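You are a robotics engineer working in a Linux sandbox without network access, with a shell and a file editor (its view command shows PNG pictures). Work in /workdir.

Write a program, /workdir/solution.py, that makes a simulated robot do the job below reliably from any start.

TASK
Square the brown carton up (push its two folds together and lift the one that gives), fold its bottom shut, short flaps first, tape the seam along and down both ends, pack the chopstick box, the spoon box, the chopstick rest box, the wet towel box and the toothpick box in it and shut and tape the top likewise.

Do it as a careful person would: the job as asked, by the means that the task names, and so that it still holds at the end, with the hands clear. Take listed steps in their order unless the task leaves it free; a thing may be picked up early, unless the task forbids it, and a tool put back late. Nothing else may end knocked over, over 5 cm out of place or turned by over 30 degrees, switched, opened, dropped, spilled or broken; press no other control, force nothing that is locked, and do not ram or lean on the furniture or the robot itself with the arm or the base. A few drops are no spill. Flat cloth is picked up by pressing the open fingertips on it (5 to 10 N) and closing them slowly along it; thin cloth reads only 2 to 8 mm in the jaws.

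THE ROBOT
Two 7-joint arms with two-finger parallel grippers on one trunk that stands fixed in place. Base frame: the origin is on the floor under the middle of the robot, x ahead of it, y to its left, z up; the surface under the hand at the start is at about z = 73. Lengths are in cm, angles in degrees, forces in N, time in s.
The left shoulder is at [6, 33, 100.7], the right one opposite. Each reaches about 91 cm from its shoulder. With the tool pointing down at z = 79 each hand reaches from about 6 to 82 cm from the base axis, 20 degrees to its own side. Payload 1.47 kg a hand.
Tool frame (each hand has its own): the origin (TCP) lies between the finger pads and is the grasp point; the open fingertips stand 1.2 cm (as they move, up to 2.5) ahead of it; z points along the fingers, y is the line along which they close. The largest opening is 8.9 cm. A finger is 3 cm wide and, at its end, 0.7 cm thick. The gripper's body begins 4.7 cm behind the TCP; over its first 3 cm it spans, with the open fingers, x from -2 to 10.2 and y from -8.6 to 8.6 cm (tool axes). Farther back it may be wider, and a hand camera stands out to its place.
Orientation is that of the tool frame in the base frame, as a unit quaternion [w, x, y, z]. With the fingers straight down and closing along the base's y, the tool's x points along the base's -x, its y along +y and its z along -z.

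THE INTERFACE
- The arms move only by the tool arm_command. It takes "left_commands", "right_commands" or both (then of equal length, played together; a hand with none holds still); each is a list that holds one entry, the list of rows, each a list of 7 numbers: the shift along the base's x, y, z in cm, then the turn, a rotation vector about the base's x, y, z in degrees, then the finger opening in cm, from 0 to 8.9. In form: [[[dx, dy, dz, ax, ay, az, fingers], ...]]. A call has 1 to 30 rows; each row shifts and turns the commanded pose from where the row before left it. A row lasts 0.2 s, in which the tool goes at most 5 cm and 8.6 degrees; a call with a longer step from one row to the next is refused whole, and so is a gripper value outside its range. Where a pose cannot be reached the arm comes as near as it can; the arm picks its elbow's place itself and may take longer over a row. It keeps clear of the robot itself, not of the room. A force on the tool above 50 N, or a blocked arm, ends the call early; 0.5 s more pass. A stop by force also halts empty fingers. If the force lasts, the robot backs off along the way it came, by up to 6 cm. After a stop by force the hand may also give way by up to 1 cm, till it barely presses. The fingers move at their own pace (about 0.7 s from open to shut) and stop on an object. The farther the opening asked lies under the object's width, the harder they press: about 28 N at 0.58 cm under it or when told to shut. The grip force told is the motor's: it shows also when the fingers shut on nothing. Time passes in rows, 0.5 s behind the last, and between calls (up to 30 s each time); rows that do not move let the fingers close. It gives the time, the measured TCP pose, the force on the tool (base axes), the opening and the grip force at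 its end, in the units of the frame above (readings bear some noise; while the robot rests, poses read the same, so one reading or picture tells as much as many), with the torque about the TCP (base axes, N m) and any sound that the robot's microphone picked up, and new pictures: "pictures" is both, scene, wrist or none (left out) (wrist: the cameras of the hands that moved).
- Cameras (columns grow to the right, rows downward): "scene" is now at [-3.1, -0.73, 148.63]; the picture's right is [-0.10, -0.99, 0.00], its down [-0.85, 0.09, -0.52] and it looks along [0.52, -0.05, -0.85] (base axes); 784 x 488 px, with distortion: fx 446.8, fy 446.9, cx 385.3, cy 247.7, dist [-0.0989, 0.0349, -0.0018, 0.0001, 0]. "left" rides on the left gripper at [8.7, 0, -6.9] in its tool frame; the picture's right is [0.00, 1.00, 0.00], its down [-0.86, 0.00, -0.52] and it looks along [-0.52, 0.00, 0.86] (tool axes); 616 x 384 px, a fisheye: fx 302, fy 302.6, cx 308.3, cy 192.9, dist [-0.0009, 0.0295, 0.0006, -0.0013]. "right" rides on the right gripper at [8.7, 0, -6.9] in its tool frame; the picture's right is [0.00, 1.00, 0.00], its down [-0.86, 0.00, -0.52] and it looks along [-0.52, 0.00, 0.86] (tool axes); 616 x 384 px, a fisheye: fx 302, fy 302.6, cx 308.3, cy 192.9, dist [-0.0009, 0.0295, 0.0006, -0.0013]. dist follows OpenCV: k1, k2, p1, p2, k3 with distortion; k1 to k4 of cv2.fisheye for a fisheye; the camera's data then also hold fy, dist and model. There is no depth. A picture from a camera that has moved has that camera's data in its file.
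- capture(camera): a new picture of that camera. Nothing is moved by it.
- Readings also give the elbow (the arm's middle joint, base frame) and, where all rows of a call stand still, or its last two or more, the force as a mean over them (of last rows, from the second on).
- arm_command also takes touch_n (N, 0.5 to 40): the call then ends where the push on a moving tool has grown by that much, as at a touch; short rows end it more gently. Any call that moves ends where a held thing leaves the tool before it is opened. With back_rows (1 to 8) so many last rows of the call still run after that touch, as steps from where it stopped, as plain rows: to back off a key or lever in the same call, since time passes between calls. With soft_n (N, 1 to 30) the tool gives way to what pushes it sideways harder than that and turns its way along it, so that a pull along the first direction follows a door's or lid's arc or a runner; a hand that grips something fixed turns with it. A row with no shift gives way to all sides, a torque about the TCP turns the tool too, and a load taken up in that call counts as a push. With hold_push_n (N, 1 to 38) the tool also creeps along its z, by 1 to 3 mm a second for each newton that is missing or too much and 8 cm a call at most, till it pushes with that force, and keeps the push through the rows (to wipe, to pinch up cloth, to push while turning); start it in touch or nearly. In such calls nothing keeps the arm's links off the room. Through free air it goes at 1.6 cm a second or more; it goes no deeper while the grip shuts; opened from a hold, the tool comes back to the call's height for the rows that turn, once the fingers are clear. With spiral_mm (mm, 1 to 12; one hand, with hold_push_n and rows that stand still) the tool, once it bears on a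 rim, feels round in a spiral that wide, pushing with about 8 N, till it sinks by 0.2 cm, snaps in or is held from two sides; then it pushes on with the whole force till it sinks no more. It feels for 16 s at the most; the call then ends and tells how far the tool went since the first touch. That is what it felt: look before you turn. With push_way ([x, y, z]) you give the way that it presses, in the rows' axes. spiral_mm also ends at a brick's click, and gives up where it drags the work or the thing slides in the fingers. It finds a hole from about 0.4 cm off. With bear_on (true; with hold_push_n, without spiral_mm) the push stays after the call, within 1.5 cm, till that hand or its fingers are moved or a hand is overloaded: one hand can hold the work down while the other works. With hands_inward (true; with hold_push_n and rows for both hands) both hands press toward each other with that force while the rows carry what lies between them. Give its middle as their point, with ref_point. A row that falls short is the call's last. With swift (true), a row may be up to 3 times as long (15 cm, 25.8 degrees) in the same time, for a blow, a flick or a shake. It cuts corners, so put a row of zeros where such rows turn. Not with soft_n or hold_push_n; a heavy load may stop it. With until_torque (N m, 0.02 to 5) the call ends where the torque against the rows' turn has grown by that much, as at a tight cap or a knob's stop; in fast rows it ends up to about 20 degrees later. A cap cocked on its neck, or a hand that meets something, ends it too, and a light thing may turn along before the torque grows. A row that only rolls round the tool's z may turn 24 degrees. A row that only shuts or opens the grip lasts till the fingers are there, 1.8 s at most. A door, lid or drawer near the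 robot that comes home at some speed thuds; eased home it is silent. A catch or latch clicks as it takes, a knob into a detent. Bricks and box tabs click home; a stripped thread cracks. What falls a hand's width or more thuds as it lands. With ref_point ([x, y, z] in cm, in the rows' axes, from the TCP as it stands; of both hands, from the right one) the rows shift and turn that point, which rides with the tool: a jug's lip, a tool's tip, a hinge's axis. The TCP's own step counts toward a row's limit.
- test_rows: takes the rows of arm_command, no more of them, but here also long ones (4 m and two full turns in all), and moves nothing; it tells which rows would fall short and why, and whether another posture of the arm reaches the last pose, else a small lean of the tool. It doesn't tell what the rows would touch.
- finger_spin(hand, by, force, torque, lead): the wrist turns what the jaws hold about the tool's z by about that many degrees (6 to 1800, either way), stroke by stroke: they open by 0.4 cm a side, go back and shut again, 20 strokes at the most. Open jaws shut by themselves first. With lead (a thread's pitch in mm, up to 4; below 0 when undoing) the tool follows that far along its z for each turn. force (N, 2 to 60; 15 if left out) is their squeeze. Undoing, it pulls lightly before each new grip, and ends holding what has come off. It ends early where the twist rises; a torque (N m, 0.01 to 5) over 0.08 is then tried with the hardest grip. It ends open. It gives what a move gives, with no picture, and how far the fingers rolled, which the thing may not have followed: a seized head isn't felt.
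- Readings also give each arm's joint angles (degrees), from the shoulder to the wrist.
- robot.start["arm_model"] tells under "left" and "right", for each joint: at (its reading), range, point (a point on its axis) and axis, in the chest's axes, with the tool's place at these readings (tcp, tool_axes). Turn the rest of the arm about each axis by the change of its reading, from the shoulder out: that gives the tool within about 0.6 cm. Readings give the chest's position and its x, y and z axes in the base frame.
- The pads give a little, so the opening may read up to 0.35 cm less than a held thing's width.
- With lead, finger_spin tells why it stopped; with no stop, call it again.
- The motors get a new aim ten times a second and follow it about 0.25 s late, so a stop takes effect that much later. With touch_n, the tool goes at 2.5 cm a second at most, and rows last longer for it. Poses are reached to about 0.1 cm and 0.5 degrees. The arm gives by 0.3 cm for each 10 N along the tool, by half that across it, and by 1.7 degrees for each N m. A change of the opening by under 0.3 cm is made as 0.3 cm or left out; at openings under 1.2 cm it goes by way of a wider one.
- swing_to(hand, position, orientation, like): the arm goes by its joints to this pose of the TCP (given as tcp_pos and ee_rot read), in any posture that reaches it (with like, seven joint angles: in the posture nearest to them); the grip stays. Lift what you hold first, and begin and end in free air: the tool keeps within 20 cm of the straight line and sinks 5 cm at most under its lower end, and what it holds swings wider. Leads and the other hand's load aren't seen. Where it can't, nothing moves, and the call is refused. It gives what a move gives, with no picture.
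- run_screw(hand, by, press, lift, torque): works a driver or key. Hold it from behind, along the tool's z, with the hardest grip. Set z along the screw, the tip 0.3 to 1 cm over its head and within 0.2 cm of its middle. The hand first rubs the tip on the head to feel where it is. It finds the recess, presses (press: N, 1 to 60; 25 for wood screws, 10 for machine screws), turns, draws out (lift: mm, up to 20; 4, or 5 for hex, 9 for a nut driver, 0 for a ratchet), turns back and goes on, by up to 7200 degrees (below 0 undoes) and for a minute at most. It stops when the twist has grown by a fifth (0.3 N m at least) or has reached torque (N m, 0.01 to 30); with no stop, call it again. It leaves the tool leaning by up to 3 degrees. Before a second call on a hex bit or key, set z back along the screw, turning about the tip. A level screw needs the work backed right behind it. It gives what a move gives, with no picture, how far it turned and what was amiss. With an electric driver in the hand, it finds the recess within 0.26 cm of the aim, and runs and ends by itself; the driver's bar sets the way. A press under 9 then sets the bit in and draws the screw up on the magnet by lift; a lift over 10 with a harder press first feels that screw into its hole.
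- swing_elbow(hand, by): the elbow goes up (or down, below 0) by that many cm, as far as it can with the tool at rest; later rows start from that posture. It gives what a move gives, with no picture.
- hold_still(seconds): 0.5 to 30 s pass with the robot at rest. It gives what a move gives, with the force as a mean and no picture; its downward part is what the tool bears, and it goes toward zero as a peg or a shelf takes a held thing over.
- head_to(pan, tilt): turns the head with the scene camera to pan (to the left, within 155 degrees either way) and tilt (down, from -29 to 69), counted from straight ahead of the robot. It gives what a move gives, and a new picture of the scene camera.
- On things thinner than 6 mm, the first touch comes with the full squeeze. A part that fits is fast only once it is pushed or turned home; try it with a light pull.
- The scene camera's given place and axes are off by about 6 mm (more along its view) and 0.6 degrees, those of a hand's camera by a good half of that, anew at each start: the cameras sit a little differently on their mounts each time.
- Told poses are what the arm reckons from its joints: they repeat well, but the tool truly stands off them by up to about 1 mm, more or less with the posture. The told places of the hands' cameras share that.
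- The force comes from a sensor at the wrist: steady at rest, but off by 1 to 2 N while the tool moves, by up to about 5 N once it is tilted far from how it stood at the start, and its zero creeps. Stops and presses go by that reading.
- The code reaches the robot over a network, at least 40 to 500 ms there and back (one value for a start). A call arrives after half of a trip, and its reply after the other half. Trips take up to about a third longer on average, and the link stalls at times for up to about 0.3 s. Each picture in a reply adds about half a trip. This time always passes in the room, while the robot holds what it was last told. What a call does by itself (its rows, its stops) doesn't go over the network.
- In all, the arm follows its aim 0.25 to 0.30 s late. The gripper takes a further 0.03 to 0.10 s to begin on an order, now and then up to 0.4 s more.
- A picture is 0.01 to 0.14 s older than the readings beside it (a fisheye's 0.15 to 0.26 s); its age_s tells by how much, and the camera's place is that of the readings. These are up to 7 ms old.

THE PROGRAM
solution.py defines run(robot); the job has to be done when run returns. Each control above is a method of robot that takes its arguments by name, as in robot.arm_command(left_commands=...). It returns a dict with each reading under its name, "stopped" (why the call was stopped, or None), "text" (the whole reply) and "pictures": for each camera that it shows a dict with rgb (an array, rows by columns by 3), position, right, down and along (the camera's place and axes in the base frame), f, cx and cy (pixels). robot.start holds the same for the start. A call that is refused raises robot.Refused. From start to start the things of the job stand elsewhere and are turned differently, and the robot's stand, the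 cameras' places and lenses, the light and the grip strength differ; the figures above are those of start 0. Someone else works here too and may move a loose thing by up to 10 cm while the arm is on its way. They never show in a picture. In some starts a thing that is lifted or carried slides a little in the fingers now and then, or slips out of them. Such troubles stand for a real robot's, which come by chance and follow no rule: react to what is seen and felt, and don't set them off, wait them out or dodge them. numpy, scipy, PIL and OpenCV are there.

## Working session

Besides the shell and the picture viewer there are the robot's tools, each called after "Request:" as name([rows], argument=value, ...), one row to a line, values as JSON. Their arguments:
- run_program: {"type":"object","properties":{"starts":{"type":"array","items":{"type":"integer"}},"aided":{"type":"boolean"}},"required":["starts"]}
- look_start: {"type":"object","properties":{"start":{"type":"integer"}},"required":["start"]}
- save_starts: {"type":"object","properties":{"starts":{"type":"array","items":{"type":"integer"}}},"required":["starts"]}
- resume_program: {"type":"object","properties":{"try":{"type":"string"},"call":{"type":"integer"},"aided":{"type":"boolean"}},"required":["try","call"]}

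Start 0 reads:
t: 0.0
left_tcp_pos: [39.74, 32.73, 106.27]
left_ee_rot: [0.0, -0.001, 1.0, 0.0]
left_contact_force: [0.0, 0.0, 0.0]
left_torque: [0.0, 0.0, 0.0]
left_width: 8.89
left_finger_force: 0.1
left_joint angles: [61.4, -42.2, -42.4, 125.7, -26.9, 88.4, -151.8]
left_elbow: [1.0, 49.52, 124.99]
right_tcp_pos: [38.84, -4.91, 108.5]
right_ee_rot: [0.0, 0.0, 1.0, 0.0]
right_contact_force: [0.0, 0.0, 0.0]
right_torque: [0.0, 0.0, 0.0]
right_width: 8.89
right_finger_force: 0.0
right_joint angles: [36.2, -9.0, 3.9, 107.3, 0.6, 81.7, -140.0]
right_elbow: [6.3, -32.39, 130.51]
chest position: [0.0, -0.0, 100.7]
chest axes: [[1.0, 0.0004, 0.0], [-0.0004, 1.0, 0.0], [0.0, 0.0, 1.0]]
head pan, tilt: [-5.8, 58.5]
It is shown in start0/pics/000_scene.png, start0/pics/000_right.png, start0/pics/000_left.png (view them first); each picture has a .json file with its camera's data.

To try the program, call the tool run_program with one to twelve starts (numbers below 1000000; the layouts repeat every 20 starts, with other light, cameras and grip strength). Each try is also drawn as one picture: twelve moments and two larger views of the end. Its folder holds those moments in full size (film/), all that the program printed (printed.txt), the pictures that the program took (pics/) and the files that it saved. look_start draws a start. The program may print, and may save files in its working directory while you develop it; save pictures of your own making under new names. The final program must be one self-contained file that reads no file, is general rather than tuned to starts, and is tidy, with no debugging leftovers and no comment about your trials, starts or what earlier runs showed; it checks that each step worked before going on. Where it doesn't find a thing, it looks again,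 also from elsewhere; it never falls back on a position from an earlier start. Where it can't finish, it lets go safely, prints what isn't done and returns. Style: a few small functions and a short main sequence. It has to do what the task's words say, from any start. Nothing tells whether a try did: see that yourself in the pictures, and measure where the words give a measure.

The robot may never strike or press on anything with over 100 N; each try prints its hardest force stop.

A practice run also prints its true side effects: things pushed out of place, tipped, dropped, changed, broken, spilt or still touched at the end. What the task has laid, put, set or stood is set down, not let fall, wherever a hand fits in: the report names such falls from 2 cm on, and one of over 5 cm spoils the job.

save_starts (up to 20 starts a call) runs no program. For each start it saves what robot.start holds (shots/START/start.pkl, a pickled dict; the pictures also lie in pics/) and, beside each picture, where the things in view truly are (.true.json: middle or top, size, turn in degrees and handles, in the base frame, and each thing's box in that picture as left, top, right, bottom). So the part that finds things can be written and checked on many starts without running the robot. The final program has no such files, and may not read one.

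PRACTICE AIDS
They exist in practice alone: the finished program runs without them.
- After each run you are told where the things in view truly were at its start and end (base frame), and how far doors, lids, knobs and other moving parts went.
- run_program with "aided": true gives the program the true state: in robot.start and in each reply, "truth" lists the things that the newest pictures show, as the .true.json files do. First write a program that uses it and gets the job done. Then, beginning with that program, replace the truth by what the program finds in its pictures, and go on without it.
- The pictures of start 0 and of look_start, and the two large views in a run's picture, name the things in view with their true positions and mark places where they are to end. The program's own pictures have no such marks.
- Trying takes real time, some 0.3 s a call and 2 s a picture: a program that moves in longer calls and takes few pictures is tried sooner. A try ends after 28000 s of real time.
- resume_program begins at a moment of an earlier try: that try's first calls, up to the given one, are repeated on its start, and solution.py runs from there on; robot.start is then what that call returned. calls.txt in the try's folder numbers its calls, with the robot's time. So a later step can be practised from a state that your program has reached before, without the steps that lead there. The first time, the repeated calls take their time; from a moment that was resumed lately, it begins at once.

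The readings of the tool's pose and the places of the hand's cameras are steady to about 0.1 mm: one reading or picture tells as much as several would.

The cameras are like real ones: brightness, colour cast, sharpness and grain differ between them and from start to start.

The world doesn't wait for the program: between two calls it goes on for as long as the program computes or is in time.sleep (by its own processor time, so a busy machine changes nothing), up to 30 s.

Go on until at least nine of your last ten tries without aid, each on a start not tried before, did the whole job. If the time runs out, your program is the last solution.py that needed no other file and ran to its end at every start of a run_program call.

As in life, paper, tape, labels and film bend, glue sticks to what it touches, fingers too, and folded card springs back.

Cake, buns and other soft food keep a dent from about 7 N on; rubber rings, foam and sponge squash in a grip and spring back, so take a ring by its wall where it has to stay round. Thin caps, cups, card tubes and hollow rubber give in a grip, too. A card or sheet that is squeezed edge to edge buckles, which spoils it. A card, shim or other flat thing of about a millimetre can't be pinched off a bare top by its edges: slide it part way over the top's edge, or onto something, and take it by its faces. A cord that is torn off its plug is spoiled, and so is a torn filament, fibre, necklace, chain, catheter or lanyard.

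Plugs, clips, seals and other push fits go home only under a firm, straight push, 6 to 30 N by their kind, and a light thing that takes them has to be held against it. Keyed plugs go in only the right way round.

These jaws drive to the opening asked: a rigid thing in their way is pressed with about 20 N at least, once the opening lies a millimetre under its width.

```bash
cd /workdir; ls -laR . | head -50; cat start0/pics/*.json; nproc; free -g; python3 -V
```

```text
.:
total 16
drwxr-xr-x  4 agent agent 4096 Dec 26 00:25 .
drwxr-xr-x 22 root  root  4096 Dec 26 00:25 ..
drwxr-xr-x  2 agent agent 4096 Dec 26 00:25 pics
drwxr-xr-x  3 agent agent 4096 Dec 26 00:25 start0

./pics:
total 8
drwxr-xr-x 2 agent agent 4096 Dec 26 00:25 .
drwxr-xr-x 4 agent agent 4096 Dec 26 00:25 ..

./start0:
total 12
drwxr-xr-x 3 agent agent 4096 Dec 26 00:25 .
drwxr-xr-x 4 agent agent 4096 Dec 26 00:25 ..
drwxr-xr-x 2 agent agent 4096 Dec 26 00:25 pics

./start0/pics:
total 1144
drwxr-xr-x 2 agent agent   4096 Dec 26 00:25 .
drwxr-xr-x 3 agent agent   4096 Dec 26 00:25 ..
-rw-r--r-- 1 agent agent    267 Jan  1  1970 000_left.json
-rw-r--r-- 1 agent agent 325152 Jan  1  1970 000_left.png
-rw-r--r-- 1 agent agent    269 Jan  1  1970 000_right.json
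-rw-r--r-- 1 agent agent 309980 Jan  1  1970 000_right.png
-rw-r--r-- 1 agent agent    275 Jan  1  1970 000_scene.json
-rw-r--r-- 1 agent agent 510737 Jan  1  1970 000_scene.png
{"position": [31.05, 32.71, 113.28], "right": [-0.0012, 1.0, 0.001], "down": [0.855, 0.0004, 0.5186], "along": [0.5186, 0.0015, -0.855], "f": 302.0, "cx": 308.3, "cy": 192.9, "fy": 302.6, "dist": [-0.0009, 0.0295, 0.0006, -0.0013], "model": "fisheye", "age_s": 0.189}{"position": [30.2, -4.91, 115.36], "right": [-0.0001, 1.0, 0.0009], "down": [0.8554, -0.0003, 0.5181], "along": [0.5181, 0.0008, -0.8554], "f": 302.0, "cx": 308.3, "cy": 192.9, "fy": 302.6, "dist": [-0.0009, 0.0295, 0.0006, -0.0013], "model": "fisheye", "age_s": 0.17}{"position": [-3.1, -0.73, 148.63], "right": [-0.1005, -0.9949, 0.0], "down": [-0.8485, 0.0857, -0.5221], "along": [0.5195, -0.0525, -0.8529], "f": 446.8, "cx": 385.3, "cy": 247.7, "fy": 446.9, "dist": [-0.0989, 0.0349, -0.0018, 0.0001, 0], "model": "radial", "age_s": 0.049}2
               total        used        free      shared  buff/cache   available
Mem:               3           0           3           0           0           3
Swap:              0           0           0
Python 3.13.15
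```

View /workdir/start0/pics/000_scene.png

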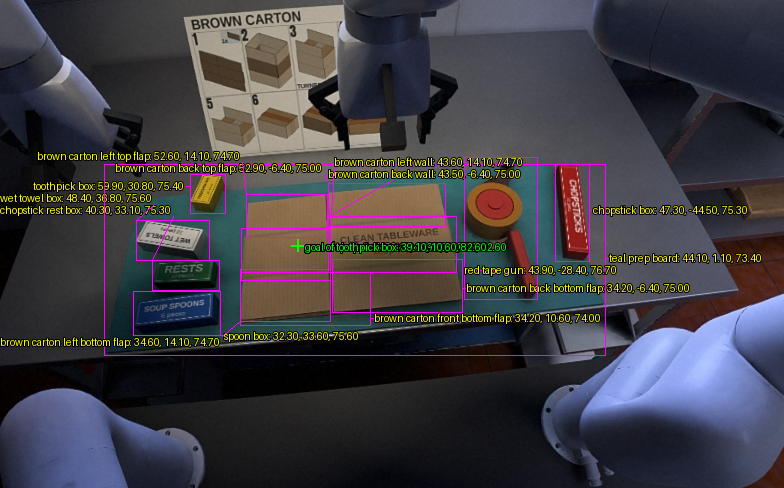

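View /workdir/start0/pics/000_right.png

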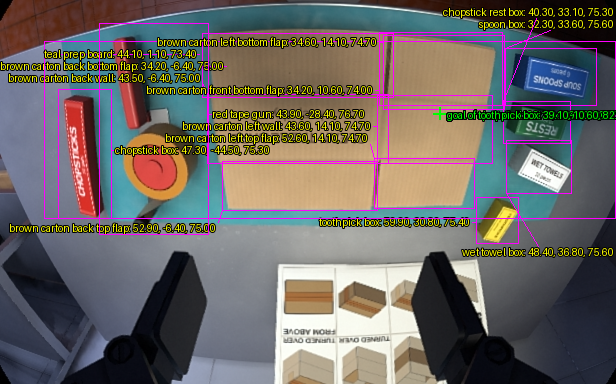

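View /workdir/start0/pics/000_left.png

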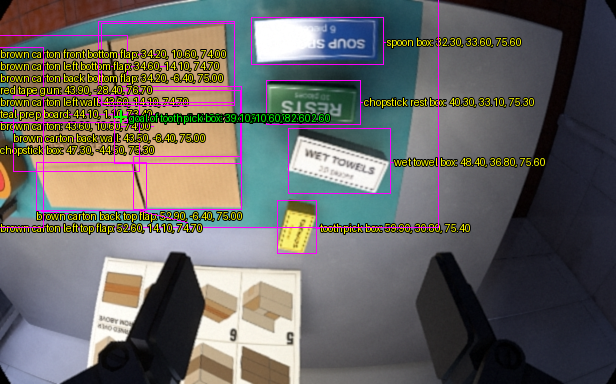

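Request:
save_starts(starts=[0,1,2,3,4,5,6,7,8,9,10,11,12,13,14,15,16,17,18,19])

```text
shots/0: start.pkl, pics/000_scene.true.json, pics/000_right.true.json, pics/000_left.true.json
shots/1: start.pkl, pics/000_scene.true.json, pics/000_right.true.json, pics/000_left.true.json
shots/2: start.pkl, pics/000_scene.true.json, pics/000_right.true.json, pics/000_left.true.json
shots/3: start.pkl, pics/000_scene.true.json, pics/000_right.true.json, pics/000_left.true.json
shots/4: start.pkl, pics/000_scene.true.json, pics/000_right.true.json, pics/000_left.true.json
shots/5: start.pkl, pics/000_scene.true.json, pics/000_right.true.json, pics/000_left.true.json
shots/6: start.pkl, pics/000_scene.true.json, pics/000_right.true.json, pics/000_left.true.json
shots/7: start.pkl, pics/000_scene.true.json, pics/000_right.true.json, pics/000_left.true.json
shots/8: start.pkl, pics/000_scene.true.json, pics/000_right.true.json, pics/000_left.true.json
shots/9: start.pkl, pics/000_scene.true.json, pics/000_right.true.json, pics/000_left.true.json
shots/10: start.pkl, pics/000_scene.true.json, pics/000_right.true.json, pics/000_left.true.json
shots/11: start.pkl, pics/000_scene.true.json, pics/000_right.true.json, pics/000_left.true.json
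shots/12: start.pkl, pics/000_scene.true.json, pics/000_right.true.json, pics/000_left.true.json
shots/13: start.pkl, pics/000_scene.true.json, pics/000_right.true.json, pics/000_left.true.json
shots/14: start.pkl, pics/000_scene.true.json, pics/000_right.true.json, pics/000_left.true.json
shots/15: start.pkl, pics/000_scene.true.json, pics/000_right.true.json, pics/000_left.true.json
shots/16: start.pkl, pics/000_scene.true.json, pics/000_right.true.json, pics/000_left.true.json
shots/17: start.pkl, pics/000_scene.true.json, pics/000_right.true.json, pics/000_left.true.json
shots/18: start.pkl, pics/000_scene.true.json, pics/000_right.true.json, pics/000_left.true.json
shots/19: start.pkl, pics/000_scene.true.json, pics/000_right.true.json, pics/000_left.true.json
```

```bash
cd /workdir; ls -la shots/0 shots/0/pics; python3 -c "
import json
d=json.load(open('shots/0/pics/000_scene.true.json'))
print(type(d))
if isinstance(d,dict):
  for k,v in d.items():
    if isinstance(v,list):
      print(k)
      for x in v: print('  ',x)
    else: print(k,v)
else:
  for x in d: print(x)
"; python3 -c "
import pickle
d=pickle.load(open('/workdir/shots/0/start.pkl','rb'))
for k,v in d.items():
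  if k!='pictures': print(k,':',v)
print({k:list(v.keys()) for k,v in d['pictures'].items()})
"; pip list 2>/dev/null
```

```text
shots/0:
total 2524
drwxr-xr-x  3 agent agent    4096 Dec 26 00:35 .
drwxr-xr-x 22 agent agent    4096 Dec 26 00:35 ..
drwxr-xr-x  2 agent agent    4096 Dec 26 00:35 pics
-rw-r--r--  1 agent agent 2572042 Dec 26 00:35 start.pkl

shots/0/pics:
total 1124
drwxr-xr-x 2 agent agent   4096 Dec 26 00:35 .
drwxr-xr-x 3 agent agent   4096 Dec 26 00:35 ..
-rw-r--r-- 1 agent agent    267 Jan  1  1970 000_left.json
-rw-r--r-- 1 agent agent 307103 Jan  1  1970 000_left.png
-rw-r--r-- 1 agent agent   3101 Jan  1  1970 000_left.true.json
-rw-r--r-- 1 agent agent    269 Jan  1  1970 000_right.json
-rw-r--r-- 1 agent agent 297971 Jan  1  1970 000_right.png
-rw-r--r-- 1 agent agent   3076 Jan  1  1970 000_right.true.json
-rw-r--r-- 1 agent agent    275 Jan  1  1970 000_scene.json
-rw-r--r-- 1 agent agent 510127 Jan  1  1970 000_scene.png
-rw-r--r-- 1 agent agent   3089 Jan  1  1970 000_scene.true.json
<class 'dict'>
time_s 0.0
things
   {'name': 'brown carton', 'centre': [43.6, 10.6, 74.0], 'size': [24.0, 10.1, 0.4], 'yaw': -90.0, 'tilt': 0, 'foot_top_z': [73.8, 74.1]}
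   {'name': 'chopstick box', 'centre': [47.3, -44.5, 75.3], 'size': [22.5, 4.2, 3.0], 'yaw': 166.0, 'tilt': 0, 'foot_top_z': [73.8, 76.8], 'box': [555, 164, 589, 261]}
   {'name': 'brown carton inside', 'top': [39.1, 10.6, 82.6], 'size': [22.8, 15.8], 'yaw': -90.0}
   {'name': 'spoon box', 'centre': [32.3, 33.6, 75.6], 'size': [14.0, 5.0, 3.6], 'yaw': -88.0, 'tilt': 0, 'foot_top_z': [73.8, 77.4], 'box': [133, 291, 220, 335]}
   {'name': 'chopstick rest box', 'centre': [40.3, 33.1, 75.3], 'size': [11.0, 4.5, 3.0], 'yaw': -93.0, 'tilt': 0, 'foot_top_z': [73.8, 76.8], 'box': [152, 260, 219, 290]}
   {'name': 'wet towel box', 'centre': [48.4, 36.8, 75.6], 'size': [12.5, 5.0, 3.6], 'yaw': 74.0, 'tilt': 0, 'foot_top_z': [73.8, 77.4], 'box': [136, 220, 209, 260]}
   {'name': 'toothpick box', 'centre': [59.9, 30.8, 75.4], 'size': [7.5, 4.2, 3.2], 'yaw': -14.0, 'tilt': 0, 'foot_top_z': [73.8, 77.0], 'box': [190, 174, 225, 213]}
   {'name': 'brown carton back bottom flap', 'centre': [34.2, -6.4, 75.0], 'handles': [[30.7, -10.3, 75.0]], 'moves': 'turns', 'axis': [0.0, -1.0, 0.0], 'pivot': [38.5, -6.4, 75.0], 'now': 0.0, 'shut_open': [90.0, 0.0], 'box': [332, 259, 462, 312]}
   {'name': 'brown carton back wall', 'centre': [43.5, -6.4, 75.0], 'moves': 'turns', 'axis': [-1.0, 0.0, 0.0], 'pivot': [43.5, -18.4, 74.8], 'now': 178.0, 'shut_open': [90.0, 0.0], 'box': [328, 216, 456, 272]}
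   {'name': 'teal prep board', 'centre': [44.1, 1.1, 73.4], 'size': [92.0, 35.0, 0.8], 'yaw': -90.0, 'tilt': 0, 'foot_top_z': [73.0, 73.8], 'box': [104, 164, 605, 355]}
   {'name': 'brown carton back top flap', 'centre': [52.9, -6.4, 75.0], 'handles': [[56.4, -6.4, 75.0]], 'moves': 'turns', 'axis': [0.0, 1.0, 0.0], 'pivot': [48.6, -6.4, 75.0], 'now': 0.0, 'shut_open': [90.0, 0.0], 'box': [328, 183, 445, 226]}
   {'name': 'brown carton left wall', 'centre': [43.6, 14.1, 74.7], 'moves': 'turns', 'axis': [-1.0, 0.0, 0.0], 'pivot': [43.6, 5.6, 74.8], 'now': 2.0, 'shut_open': [90.0, 0.0], 'box': [241, 228, 330, 280]}
   {'name': 'brown carton left bottom flap', 'centre': [34.6, 14.1, 74.7], 'handles': [[31.1, 11.4, 74.8]], 'moves': 'turns', 'axis': [0.0, -1.0, 0.03], 'pivot': [38.9, 14.1, 74.7], 'now': 0.0, 'shut_open': [90.0, 0.0], 'box': [240, 269, 330, 321]}
   {'name': 'brown carton front bottom flap', 'centre': [34.2, 10.6, 74.0], 'handles': [[30.7, 14.5, 74.0]], 'moves': 'turns', 'axis': [0.0, 1.0, 0.0], 'pivot': [38.5, 10.6, 74.0], 'now': 0.0, 'shut_open': [90.0, 0.0], 'box': [240, 272, 370, 325]}
   {'name': 'brown carton left top flap', 'centre': [52.6, 14.1, 74.7], 'handles': [[56.0, 14.1, 74.7]], 'moves': 'turns', 'axis': [0.0, 1.0, -0.03], 'pivot': [48.2, 14.1, 74.7], 'now': 0.0, 'shut_open': [90.0, 0.0], 'box': [246, 194, 327, 237]}
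   {'name': 'red tape gun', 'centre': [43.9, -28.4, 76.7], 'size': [30.7, 12.5, 5.8], 'yaw': 0.0, 'tilt': 0, 'foot_top_z': [73.8, 79.6], 'handles': [[34.5, -30.1, 76.7]], 'box': [464, 157, 537, 299]}
stopped : None
text : t: 0.0
left_tcp_pos: [39.74, 32.73, 106.27]
left_ee_rot: [0.0, -0.001, 1.0, 0.0]
left_contact_force: [0.0, 0.0, 0.0]
left_torque: [0.0, 0.0, 0.0]
left_width: 8.89
left_finger_force: 0.1
left_joint angles: [61.4, -42.2, -42.4, 125.7, -26.9, 88.4, -151.8]
left_elbow: [1.0, 49.52, 124.99]
right_tcp_pos: [38.84, -4.91, 108.5]
right_ee_rot: [0.0, 0.0, 1.0, 0.0]
right_contact_force: [0.0, 0.0, 0.0]
right_torque: [0.0, 0.0, 0.0]
right_width: 8.89
right_finger_force: 0.0
right_joint angles: [36.2, -9.0, 3.9, 107.3, 0.6, 81.7, -140.0]
right_elbow: [6.3, -32.39, 130.51]
chest position: [0.0, -0.0, 100.7]
chest axes: [[1.0, 0.0004, 0.0], [-0.0004, 1.0, 0.0], [0.0, 0.0, 1.0]]
head pan, tilt: [-5.8, 58.5]
t : 0.0
left_tcp_pos : [39.74, 32.73, 106.27]
left_ee_rot : [0.0, -0.001, 1.0, 0.0]
left_contact_force : [0.0, 0.0, 0.0]
left_torque : [0.0, 0.0, 0.0]
left_width : 8.89
left_finger_force : 0.1
left_joint angles : [61.4, -42.2, -42.4, 125.7, -26.9, 88.4, -151.8]
left_elbow : [1.0, 49.52, 124.99]
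right_tcp_pos : [38.84, -4.91, 108.5]
right_ee_rot : [0.0, 0.0, 1.0, 0.0]
right_contact_force : [0.0, 0.0, 0.0]
right_torque : [0.0, 0.0, 0.0]
right_width : 8.89
right_finger_force : 0.0
right_joint angles : [36.2, -9.0, 3.9, 107.3, 0.6, 81.7, -140.0]
right_elbow : [6.3, -32.39, 130.51]
chest position : [0.0, -0.0, 100.7]
chest axes : [[1.0, 0.0004, 0.0], [-0.0004, 1.0, 0.0], [0.0, 0.0, 1.0]]
head pan, tilt : [-5.8, 58.5]
arm_model : {'left': {'at': [61.36, -42.22, -42.36, 125.67, -26.93, 88.38, -151.76], 'range': [[-175.0, 175.0], [-116.0, 118.0], [-175.0, 175.0], [-3.0, 181.0], [-175.0, 175.0], [-95.0, 178.0], [-175.0, 175.0]], 'point': [[6.0, 33.0, 0.0], [6.0, 33.0, 0.0], [-3.44, 50.28, 21.7], [1.05, 49.46, 24.3], [33.06, 36.3, 30.24], [33.06, 36.3, 30.24], [39.76, 32.71, 20.54]], 'axis': [[0.0, 0.0, -1.0], [0.8777, 0.4792, 0.0], [0.3221, -0.5898, -0.7405], [0.4094, 0.792, -0.4528], [-0.8813, 0.4718, 0.0283], [0.4719, 0.8816, -0.0001], [0.0001, 0.0001, 1.0]], 'slides': [False, False, False, False, False, False, False], 'tcp': [39.76, 32.71, 5.56], 'tool_axes': [[-1.0, -0.0014, 0.0001], [-0.0014, 1.0, -0.0001], [-0.0001, -0.0001, -1.0]]}, 'right': {'at': [36.23, -9.01, 3.88, 107.31, 0.62, 81.7, -140.04], 'range': [[-175.0, 175.0], [-116.0, 118.0], [-175.0, 175.0], [-3.0, 181.0], [-175.0, 175.0], [-95.0, 178.0], [-175.0, 175.0]], 'point': [[6.0, -33.0, 0.0], [6.0, -33.0, 0.0], [2.3, -35.71, 28.94], [6.26, -32.37, 29.76], [33.04, -9.81, 32.47], [33.04, -9.81, 32.47], [38.86, -4.93, 22.77]], 'axis': [[0.0, 0.0, 1.0], [-0.591, 0.8067, 0.0], [-0.1264, -0.0926, 0.9877], [-0.6436, 0.7653, -0.0106], [0.7583, 0.6356, -0.1447], [-0.6424, 0.7664, 0.0001], [-0.0003, -0.0001, -1.0]], 'slides': [False, False, False, False, False, False, False], 'tcp': [38.85, -4.93, 7.79], 'tool_axes':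 [[-1.0, -0.0002, 0.0003], [-0.0002, 1.0, -0.0001], [-0.0003, -0.0001, -1.0]]}}
{'scene': ['position', 'right', 'down', 'along', 'f', 'cx', 'cy', 'fy', 'dist', 'model', 'age_s', 'rgb'], 'right': ['position', 'right', 'down', 'along', 'f', 'cx', 'cy', 'fy', 'dist', 'model', 'age_s', 'rgb'], 'left': ['position', 'right', 'down', 'along', 'f', 'cx', 'cy', 'fy', 'dist', 'model', 'age_s', 'rgb']}
```

```bash
cd /workdir; python3 -c "
import numpy, scipy, cv2, PIL
print(numpy.__version__, scipy.__version__, cv2.__version__, PIL.__version__)
try:
  import matplotlib; print('mpl')
except Exception as e: print(e)
"
mkdir -p v; python3 -c "
from PIL import Image
ims=[Image.open(f'shots/{i}/pics/000_scene.png') for i in range(20)]
for k in range(0,20,6):
  W=Image.new('RGB',(784*2,488*3))
  for j,im in enumerate(ims[k:k+6]):
    W.paste(im,((j%2)*784,(j//2)*488))
  W.save(f'v/sc{k}.png')
"
python3 -c "
import json
for i in range(20):
  d=json.load(open(f'shots/{i}/pics/000_scene.true.json'))
  print('---',i)
  for x in d['things']:
    if 'size' in x: print('  ',x['name'],x.get('centre',x.get('top')),x['size'],x['yaw'],x.get('handles',''))
"
```

```text
2.3.5 1.16.1 4.12.0 12.3.0
No module named 'matplotlib'
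--- 0
   brown carton [43.6, 10.6, 74.0] [24.0, 10.1, 0.4] -90.0 
   chopstick box [47.3, -44.5, 75.3] [22.5, 4.2, 3.0] 166.0 
   brown carton inside [39.1, 10.6, 82.6] [22.8, 15.8] -90.0 
   spoon box [32.3, 33.6, 75.6] [14.0, 5.0, 3.6] -88.0 
   chopstick rest box [40.3, 33.1, 75.3] [11.0, 4.5, 3.0] -93.0 
   wet towel box [48.4, 36.8, 75.6] [12.5, 5.0, 3.6] 74.0 
   toothpick box [59.9, 30.8, 75.4] [7.5, 4.2, 3.2] -14.0 
   teal prep board [44.1, 1.1, 73.4] [92.0, 35.0, 0.8] -90.0 
   red tape gun [43.9, -28.4, 76.7] [30.7, 12.5, 5.8] 0.0 [[34.5, -30.1, 76.7]]
--- 1
   brown carton [65.5, 10.5, 74.0] [24.0, 10.1, 0.4] -90.0 
   chopstick box [70.1, -44.4, 75.3] [22.5, 4.2, 3.0] 146.0 
   brown carton inside [61.0, 10.6, 82.6] [22.8, 15.8] -90.0 
   spoon box [54.4, 33.6, 75.6] [14.0, 5.0, 3.6] -88.0 
   chopstick rest box [62.4, 33.0, 75.3] [11.0, 4.5, 3.0] -93.0 
   wet towel box [70.4, 33.5, 75.6] [12.5, 5.0, 3.6] -89.0 
   toothpick box [78.6, 37.1, 75.4] [7.5, 4.2, 3.2] -168.0 
   red tape gun [65.5, -28.5, 76.7] [30.7, 12.5, 5.8] 0.0 [[56.1, -30.1, 76.7]]
   teal prep board [65.9, 1.0, 73.4] [92.0, 35.0, 0.8] -90.0 
--- 2
   brown carton [43.9, 4.3, 74.0] [24.0, 10.1, 0.4] -89.0 
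   chopstick box [45.4, -47.2, 75.3] [22.5, 4.2, 3.0] 1.0 
   brown carton inside [39.4, 4.2, 82.6] [22.8, 15.8] -89.0 
   spoon box [33.0, 26.3, 75.6] [14.0, 5.0, 3.6] -92.0 
   chopstick rest box [40.5, 27.8, 75.3] [11.0, 4.5, 3.0] -86.0 
   wet towel box [48.1, 27.4, 75.6] [12.5, 5.0, 3.6] -88.0 
   toothpick box [59.4, 29.4, 75.4] [7.5, 4.2, 3.2] 145.0 
   teal prep board [44.6, -5.2, 73.4] [92.0, 35.0, 0.8] -89.0 
--- 3
   brown carton [48.9, 5.4, 74.0] [24.0, 10.1, 0.4] -89.0 
   chopstick box [50.2, -46.1, 75.3] [22.5, 4.2, 3.0] 1.0 
   brown carton inside [44.5, 5.4, 82.6] [22.8, 15.8] -89.0 
   spoon box [37.3, 28.3, 75.6] [14.0, 5.0, 3.6] -87.0 
   chopstick rest box [45.3, 27.9, 75.3] [11.0, 4.5, 3.0] -92.0 
   wet towel box [54.6, 37.0, 75.6] [12.5, 5.0, 3.6] 97.0 
   toothpick box [64.3, 28.9, 75.4] [7.5, 4.2, 3.2] 99.0 
   teal prep board [49.6, -4.1, 73.4] [92.0, 35.0, 0.8] -89.0 
--- 4
   brown carton [43.2, 5.5, 74.0] [24.0, 10.1, 0.4] -90.0 
   chopstick box [45.6, -46.4, 75.3] [22.5, 4.2, 3.0] 6.0 
   brown carton inside [38.8, 5.5, 82.6] [22.8, 15.8] -90.0 
   spoon box [31.1, 26.9, 75.6] [14.0, 5.0, 3.6] 97.0 
   chopstick rest box [45.0, 27.1, 75.3] [11.0, 4.5, 3.0] 90.0 
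   wet towel box [48.6, 38.3, 75.6] [12.5, 5.0, 3.6] 9.0 
   toothpick box [62.2, 33.0, 75.3] [7.5, 4.2, 3.2] 132.0 
   teal prep board [43.7, -4.0, 73.4] [92.0, 35.0, 0.8] -90.0 
--- 5
   brown carton [44.4, 13.0, 74.0] [24.0, 10.1, 0.4] -89.0 
   chopstick box [49.6, -40.1, 75.3] [22.5, 4.2, 3.0] 171.0 
   brown carton inside [39.9, 12.9, 82.6] [22.8, 15.8] -89.0 
   spoon box [32.6, 35.7, 75.6] [14.0, 5.0, 3.6] -87.0 
   chopstick rest box [41.5, 42.2, 75.3] [11.0, 4.5, 3.0] -94.0 
   wet towel box [48.6, 36.0, 75.6] [12.5, 5.0, 3.6] -88.0 
   toothpick box [57.7, 40.7, 75.4] [7.5, 4.2, 3.2] 3.0 
   carton leaflet [77.1, -1.4, 86.3] [42.0, 19.3, 26.5] -89.0 
   teal prep board [45.1, 3.5, 73.4] [92.0, 35.0, 0.8] -89.0 
   red tape gun [45.6, -26.0, 76.7] [30.7, 12.5, 5.8] 1.0 [[36.3, -27.9, 76.7]]
--- 6
   brown carton [49.4, 21.0, 74.0] [24.0, 10.1, 0.4] -90.0 
   chopstick box [58.1, -32.2, 75.3] [22.5, 4.2, 3.0] 169.0 
   brown carton inside [44.9, 21.0, 82.6] [22.8, 15.8] -90.0 
   spoon box [35.0, 48.2, 75.6] [14.0, 5.0, 3.6] 82.0 
   chopstick rest box [46.6, 51.3, 75.3] [11.0, 4.5, 3.0] -176.0 
   wet towel box [66.4, 50.3, 75.6] [12.5, 5.0, 3.6] 169.0 
   toothpick box [64.2, 39.1, 75.4] [7.5, 4.2, 3.2] -149.0 
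   teal prep board [49.8, 11.5, 73.4] [92.0, 35.0, 0.8] -90.0 
   red tape gun [49.5, -18.0, 76.7] [30.7, 12.5, 5.8] 0.0 [[40.1, -19.6, 76.7]]
--- 7
   brown carton [44.7, 4.0, 74.0] [24.0, 10.1, 0.4] -89.0 
   chopstick box [41.0, -51.3, 75.3] [22.5, 4.2, 3.0] -162.0 
   brown carton inside [40.3, 4.0, 82.6] [22.8, 15.8] -89.0 
   spoon box [30.0, 33.5, 75.6] [14.0, 5.0, 3.6] 100.0 
   chopstick rest box [41.2, 26.5, 75.3] [11.0, 4.5, 3.0] -92.0 
   wet towel box [52.2, 27.4, 75.6] [12.5, 5.0, 3.6] -111.0 
   toothpick box [63.3, 28.4, 75.3] [7.5, 4.2, 3.2] 174.0 
   teal prep board [45.3, -5.5, 73.4] [92.0, 35.0, 0.8] -89.0 
   red tape gun [45.4, -35.0, 76.7] [30.7, 12.5, 5.8] 1.0 [[36.1, -36.8, 76.7]]
--- 8
   brown carton [37.9, 12.5, 74.0] [24.0, 10.1, 0.4] -90.0 
   chopstick box [38.5, -39.0, 75.3] [22.5, 4.2, 3.0] 0.0 
   brown carton inside [33.4, 12.5, 82.6] [22.8, 15.8] -90.0 
   spoon box [26.5, 35.5, 75.6] [14.0, 5.0, 3.6] -88.0 
   chopstick rest box [34.5, 35.0, 75.3] [11.0, 4.5, 3.0] -93.0 
   wet towel box [42.5, 35.5, 75.6] [12.5, 5.0, 3.6] -89.0 
   toothpick box [53.7, 29.0, 75.4] [7.5, 4.2, 3.2] 80.0 
   teal prep board [38.4, 3.0, 73.4] [92.0, 35.0, 0.8] -90.0 
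--- 9
   brown carton [39.9, 9.4, 74.0] [24.0, 10.1, 0.4] -91.0 
   chopstick box [40.9, -45.3, 75.3] [22.5, 4.2, 3.0] -178.0 
   brown carton inside [35.5, 9.5, 82.6] [22.8, 15.8] -91.0 
   spoon box [27.7, 40.7, 75.6] [14.0, 5.0, 3.6] -82.0 
   chopstick rest box [31.3, 27.6, 75.3] [11.0, 4.5, 3.0] -169.0 
   wet towel box [39.4, 40.8, 75.6] [12.5, 5.0, 3.6] 87.0 
   toothpick box [57.6, 27.8, 75.4] [7.5, 4.2, 3.2] -117.0 
   teal prep board [40.2, -0.1, 73.4] [92.0, 35.0, 0.8] -91.0 
--- 10
   brown carton [44.3, 5.6, 74.0] [24.0, 10.1, 0.4] -91.0 
   chopstick box [40.9, -50.4, 75.2] [22.5, 4.2, 3.0] -6.0 
   brown carton inside [39.9, 5.6, 82.6] [22.8, 15.8] -91.0 
   spoon box [30.3, 33.4, 75.6] [14.0, 5.0, 3.6] 89.0 
   chopstick rest box [39.3, 31.6, 75.3] [11.0, 4.5, 3.0] -91.0 
   wet towel box [48.9, 32.6, 75.6] [12.5, 5.0, 3.6] -92.0 
   toothpick box [59.2, 33.8, 75.4] [7.5, 4.2, 3.2] -118.0 
   teal prep board [44.7, -4.0, 73.4] [92.0, 35.0, 0.8] -91.0 
--- 11
   brown carton [40.1, 17.2, 74.0] [24.0, 10.1, 0.4] -90.0 
   chopstick box [40.9, -34.3, 75.3] [22.5, 4.2, 3.0] 0.0 
   brown carton inside [35.7, 17.1, 82.6] [22.8, 15.8] -90.0 
   spoon box [28.7, 40.1, 75.6] [14.0, 5.0, 3.6] -88.0 
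   chopstick rest box [36.7, 39.6, 75.3] [11.0, 4.5, 3.0] -93.0 
   wet towel box [44.7, 40.2, 75.6] [12.5, 5.0, 3.6] -89.0 
   toothpick box [54.7, 41.2, 75.4] [7.5, 4.2, 3.2] 71.0 
   teal prep board [40.7, 7.7, 73.4] [92.0, 35.0, 0.8] -90.0 
   carton leaflet [69.6, 20.3, 86.3] [42.0, 19.3, 26.5] -90.0 
--- 12
   brown carton [44.9, 9.0, 74.0] [24.0, 10.1, 0.4] -89.0 
   chopstick box [48.5, -42.9, 75.3] [22.5, 4.2, 3.0] 1.0 
   brown carton inside [40.4, 8.9, 82.6] [22.8, 15.8] -89.0 
   spoon box [33.3, 31.8, 75.6] [14.0, 5.0, 3.6] -87.0 
   chopstick rest box [40.9, 34.6, 75.3] [11.0, 4.5, 3.0] -83.0 
   wet towel box [49.3, 32.0, 75.6] [12.5, 5.0, 3.6] -88.0 
   toothpick box [61.7, 34.6, 75.4] [7.5, 4.2, 3.2] 172.0 
   teal prep board [45.5, -0.5, 73.4] [92.0, 35.0, 0.8] -89.0 
--- 13
   brown carton [44.8, -2.4, 74.0] [24.0, 10.1, 0.4] -91.0 
   chopstick box [38.2, -56.0, 75.3] [22.5, 4.2, 3.0] -15.0 
   brown carton inside [40.3, -2.3, 82.6] [22.8, 15.8] -91.0 
   spoon box [33.7, 20.8, 75.6] [14.0, 5.0, 3.6] -89.0 
   chopstick rest box [42.5, 16.8, 75.3] [11.0, 4.5, 3.0] 97.0 
   wet towel box [49.7, 20.6, 75.6] [12.5, 5.0, 3.6] -90.0 
   toothpick box [58.8, 13.8, 75.4] [7.5, 4.2, 3.2] 36.0 
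   teal prep board [45.2, -11.9, 73.4] [92.0, 35.0, 0.8] -91.0 
   red tape gun [44.6, -41.3, 76.7] [30.7, 12.5, 5.8] -1.0 [[35.3, -43.0, 76.7]]
--- 14
   brown carton [48.9, 21.1, 74.0] [24.0, 10.1, 0.4] -89.0 
   chopstick box [59.2, -34.7, 75.2] [22.5, 4.2, 3.0] 176.0 
   brown carton inside [44.4, 21.0, 82.6] [22.8, 15.8] -89.0 
   spoon box [37.1, 43.8, 75.6] [14.0, 5.0, 3.6] -87.0 
   chopstick rest box [45.1, 43.5, 75.3] [11.0, 4.5, 3.0] -92.0 
   wet towel box [53.0, 44.2, 75.6] [12.5, 5.0, 3.6] -88.0 
   toothpick box [61.9, 37.0, 75.4] [7.5, 4.2, 3.2] -17.0 
   teal prep board [49.6, 11.6, 73.4] [92.0, 35.0, 0.8] -89.0 
   red tape gun [50.1, -17.9, 76.7] [30.7, 12.5, 5.8] 1.0 [[40.8, -19.8, 76.7]]
--- 15
   brown carton [49.1, 14.0, 74.0] [24.0, 10.1, 0.4] -90.0 
   chopstick box [49.2, -37.5, 75.3] [22.5, 4.2, 3.0] 0.0 
   brown carton inside [44.7, 14.1, 82.6] [22.8, 15.8] -90.0 
   spoon box [35.2, 39.2, 75.6] [14.0, 5.0, 3.6] 92.0 
   chopstick rest box [46.0, 36.6, 75.3] [11.0, 4.5, 3.0] -93.0 
   wet towel box [56.1, 44.5, 75.6] [12.5, 5.0, 3.6] -47.0 
   toothpick box [62.2, 30.7, 75.4] [7.5, 4.2, 3.2] -127.0 
   teal prep board [49.5, 4.5, 73.4] [92.0, 35.0, 0.8] -90.0 
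   red tape gun [49.2, -24.9, 76.7] [30.7, 12.5, 5.8] 0.0 [[39.8, -26.6, 76.7]]
--- 16
   brown carton [39.1, 9.1, 74.0] [24.0, 10.1, 0.4] -91.0 
   chopstick box [38.6, -46.8, 75.3] [22.5, 4.2, 3.0] -146.0 
   brown carton inside [34.7, 9.1, 82.6] [22.8, 15.8] -91.0 
   spoon box [24.6, 30.8, 75.6] [14.0, 5.0, 3.6] -95.0 
   chopstick rest box [37.1, 34.7, 75.3] [11.0, 4.5, 3.0] -121.0 
   wet towel box [54.6, 39.4, 75.6] [12.5, 5.0, 3.6] 77.0 
   toothpick box [52.8, 23.6, 75.4] [7.5, 4.2, 3.2] -4.0 
   teal prep board [39.5, -0.4, 73.4] [92.0, 35.0, 0.8] -91.0 
   carton leaflet [75.4, 5.0, 86.3] [42.0, 19.3, 26.5] -103.0 
   red tape gun [39.1, -29.9, 76.7] [30.7, 12.5, 5.8] -1.0 [[29.7, -31.5, 76.7]]
--- 17
   brown carton [39.5, 13.5, 74.0] [24.0, 10.1, 0.4] -90.0 
   chopstick box [40.0, -38.0, 75.3] [22.5, 4.2, 3.0] 0.0 
   brown carton inside [35.0, 13.5, 82.6] [22.8, 15.8] -90.0 
   spoon box [23.6, 41.2, 75.6] [14.0, 5.0, 3.6] -90.0 
   chopstick rest box [36.2, 36.0, 75.3] [11.0, 4.5, 3.0] -93.0 
   wet towel box [44.2, 36.5, 75.6] [12.5, 5.0, 3.6] -89.0 
   toothpick box [56.7, 39.7, 75.4] [7.5, 4.2, 3.2] 39.0 
   teal prep board [40.0, 4.0, 73.4] [92.0, 35.0, 0.8] -90.0 
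   carton leaflet [73.3, 7.9, 86.3] [42.0, 19.3, 26.5] -95.0 
--- 18
   chopstick box [70.1, -42.5, 75.2] [22.5, 4.2, 3.0] 5.0 
   brown carton inside [59.9, 13.7, 82.6] [22.8, 15.8] -90.0 
   spoon box [53.3, 36.7, 75.6] [14.0, 5.0, 3.6] -88.0 
   chopstick rest box [61.3, 36.2, 75.3] [11.0, 4.5, 3.0] -93.0 
   wet towel box [69.3, 36.6, 75.6] [12.5, 5.0, 3.6] -89.0 
   toothpick box [77.3, 38.9, 75.4] [7.5, 4.2, 3.2] 167.0 
   teal prep board [64.8, 4.1, 73.4] [92.0, 35.0, 0.8] -90.0 
--- 19
   brown carton [40.1, -3.6, 74.0] [24.0, 10.1, 0.4] -90.0 
   chopstick box [50.4, -51.7, 75.3] [22.5, 4.2, 3.0] -10.0 
   brown carton inside [35.6, -3.6, 82.6] [22.8, 15.8] -90.0 
   spoon box [28.7, 21.8, 75.6] [14.0, 5.0, 3.6] -88.0 
   chopstick rest box [36.7, 21.3, 75.3] [11.0, 4.5, 3.0] -93.0 
   wet towel box [44.7, 21.8, 75.6] [12.5, 5.0, 3.6] -89.0 
   toothpick box [57.4, 15.8, 75.4] [7.5, 4.2, 3.2] -79.0 
   teal prep board [40.4, -10.7, 73.4] [92.0, 35.0, 0.8] -90.0 
```

View /workdir/v/sc0.png

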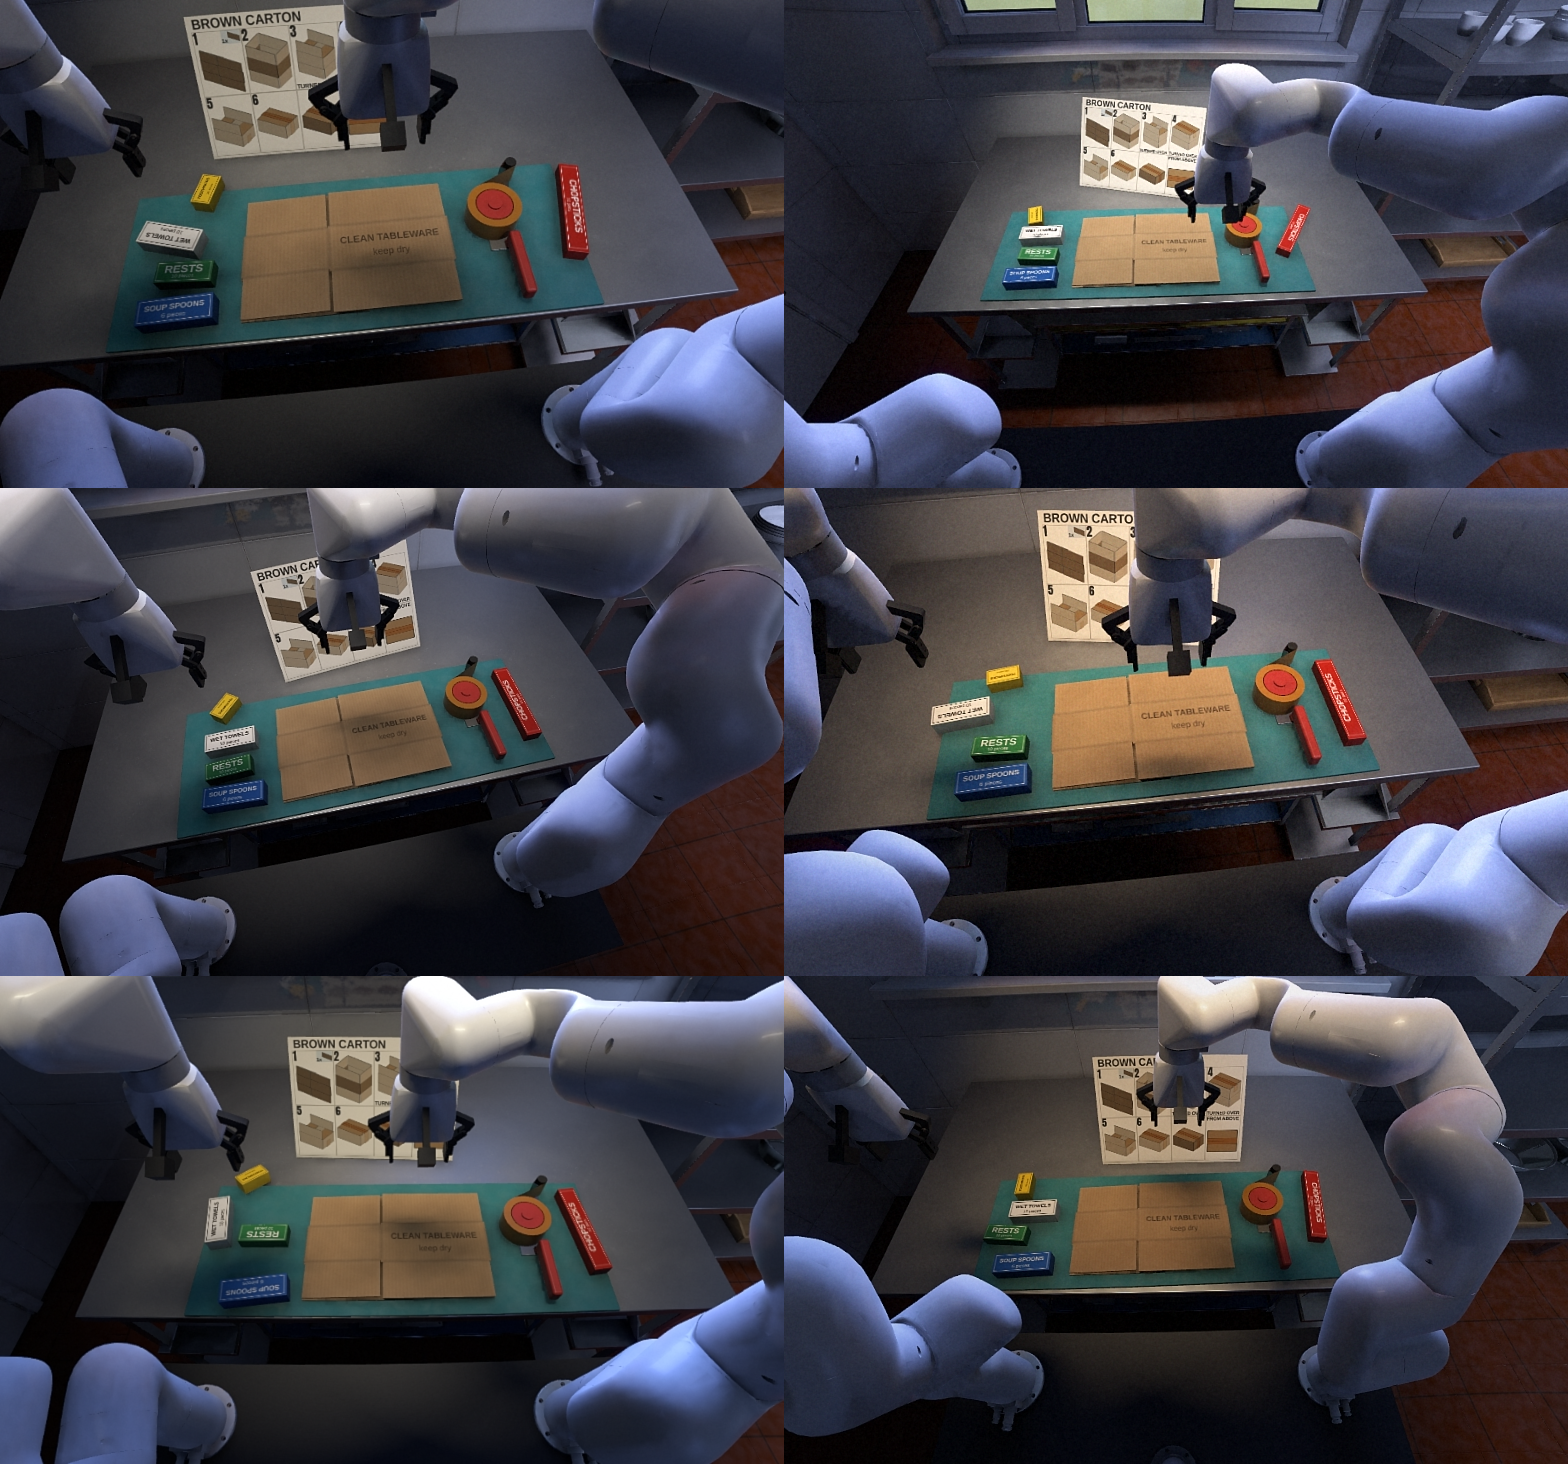

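```bash
cd /workdir; mkdir -p dev; cat > dev/base.py <<'EOF'
import numpy as np, cv2, json
from scipy.spatial.transform import Rotation as Rot

X, Y, Z = np.eye(3)
def V(*a): return np.array(a, float)
def unit(v): return np.asarray(v, float) / np.linalg.norm(v)
def rot(axis, deg): return Rot.from_rotvec(np.radians(deg) * unit(axis)).as_matrix()
def frame(z, y):
    z = unit(z); y = unit(np.asarray(y, float) - z * np.dot(y, z))
    return np.column_stack([np.cross(y, z), y, z])
def quat(R): return [float(v) for v in np.roll(Rot.from_matrix(R).as_quat(), 1)]
DOWN = frame(-Z, Y)

class Bot:
    def __init__(s, robot):
        s.r = robot; s.last = robot.start; s.cmd = {}; s.grip = {}
        s.truth = {}
        s.take(robot.start)
        for h in ('left', 'right'):
            s.cmd[h] = s.pose(h); s.grip[h] = min(8.9, s.last[h + '_width'])
    def take(s, rep):
        s.last = {**s.last, **rep}
        for t in rep.get('truth') or []:
            s.truth[t['name']] = t
        return rep
    def pose(s, h):
        return np.array(s.last[h + '_tcp_pos']), Rot.from_quat(np.roll(s.last[h + '_ee_rot'], -1)).as_matrix()
    def force(s, h): return np.array(s.last[h + '_contact_force'])
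    def rows(s, h, way, step=4.5, turn=8):
        p, R = s.cmd[h]; g = s.grip[h]; out = []
        for w in way:
            q = p if w[0] is None else np.asarray(w[0], float)
            S = R if len(w) < 2 or w[1] is None else w[1]
            g = g if len(w) < 3 or w[2] is None else w[2]
            rv = Rot.from_matrix(S @ R.T).as_rotvec(degrees=True)
            n = max(1, int(np.ceil(max(np.linalg.norm(q - p) / step, np.linalg.norm(rv) / turn))))
            out += [[*map(float, (q - p) / n), *map(float, rv / n), float(g)]] * n
            p, R = q, S
        return out
    def play(s, rows, **kw):
        n = max(len(r) for r in rows.values())
        for h in rows:
            rows[h] = rows[h] + [[0.] * 6 + [rows[h][-1][6]]] * (n - len(rows[h]))
        pics = kw.pop('pictures', None)
        for i in range(0, n, 30):
            k = dict(kw)
            if pics and i + 30 >= n: k['pictures'] = pics
            rep = s.take(s.r.arm_command(**{h + '_commands': [r[i:i + 30]] for h, r in rows.items()}, **k))
            for h, r in rows.items():
                p, R = s.cmd[h]
                for row in r[i:i + 30]:
                    p = p + row[:3]; R = Rot.from_rotvec(row[3:6], degrees=True).as_matrix() @ R
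                s.cmd[h] = (p, R); s.grip[h] = r[i:i + 30][-1][6]
            if rep['stopped']:
                print('STOP', rep['stopped'])
                for h in rows: s.cmd[h] = s.pose(h)
                break
        return rep
    def go(s, h, p=None, R=None, g=None, step=4.5, turn=8, **kw):
        return s.play({h: s.rows(h, [(p, R, g)], step, turn)}, **kw)
    def show(s, tag=''):
        l = s.last
        print(tag, 't', l['t'])
        for h in ('left', 'right'):
            p, R = s.pose(h); cp, cR = s.cmd[h]
            print('   ', h, p, 'err', np.round(p - cp, 2), round(np.degrees(Rot.from_matrix(R @ cR.T).magnitude()), 1), 'F', l[h + '_contact_force'], 'T', l[h + '_torque'], 'w', l[h + '_width'], l[h + '_finger_force'], 'q', l[h + '_joint angles'])
CAM_P = V(8.7, 0, -6.9); CAM_A = V(-0.518, 0, 0.855)
def look_pose(cam, target, right):
    a = unit(np.asarray(target) - cam); r = unit(right - a * np.dot(right, a)); d = np.cross(a, r)
    Tc = np.column_stack([V(0, 1, 0), unit(V(-0.855, 0, -0.518)), unit(CAM_A)])
    R = np.column_stack([r, d, a]) @ Tc.T
    return cam - R @ CAM_P, R
EOF
cat > dev/e1.py <<'EOF'
def run(robot):
    b = Bot(robot)
    print(robot.start.keys())
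    print(robot.start['truth'])
    g = V(43.9,-28.4,76.7)
    rep = b.go('right', V(47,-28.4,92), DOWN, pictures='both'); b.show(); print(rep['text'])
    b.go('right', V(58,-28.4,88), DOWN, pictures='wrist'); b.show()
    b.go('right', V(42,-28.4,86), DOWN, pictures='wrist'); b.show()
    b.go('right', V(44,-28.4,95), DOWN)
    # leaflet with the left
    p,R = look_pose(V(50,10,98), V(76,10,86), Y)
    b.go('left', p, R, pictures='both'); b.show()
    p,R = look_pose(V(56,18,94), V(76,18,86), Y)
    b.go('left', p, R, pictures='wrist'); b.show()
    p,R = look_pose(V(56,0,94), V(76,0,86), Y)
    b.go('left', p, R, pictures='wrist'); b.show()
    b.go('left', V(40,35,105), DOWN)
    b.go('right', V(35,-35,105), DOWN)
    rep = robot.head_to(pan=0, tilt=40)
    print(rep['text'])
EOF
cat dev/base.py dev/e1.py > solution.py
```

```text
(no output)
```

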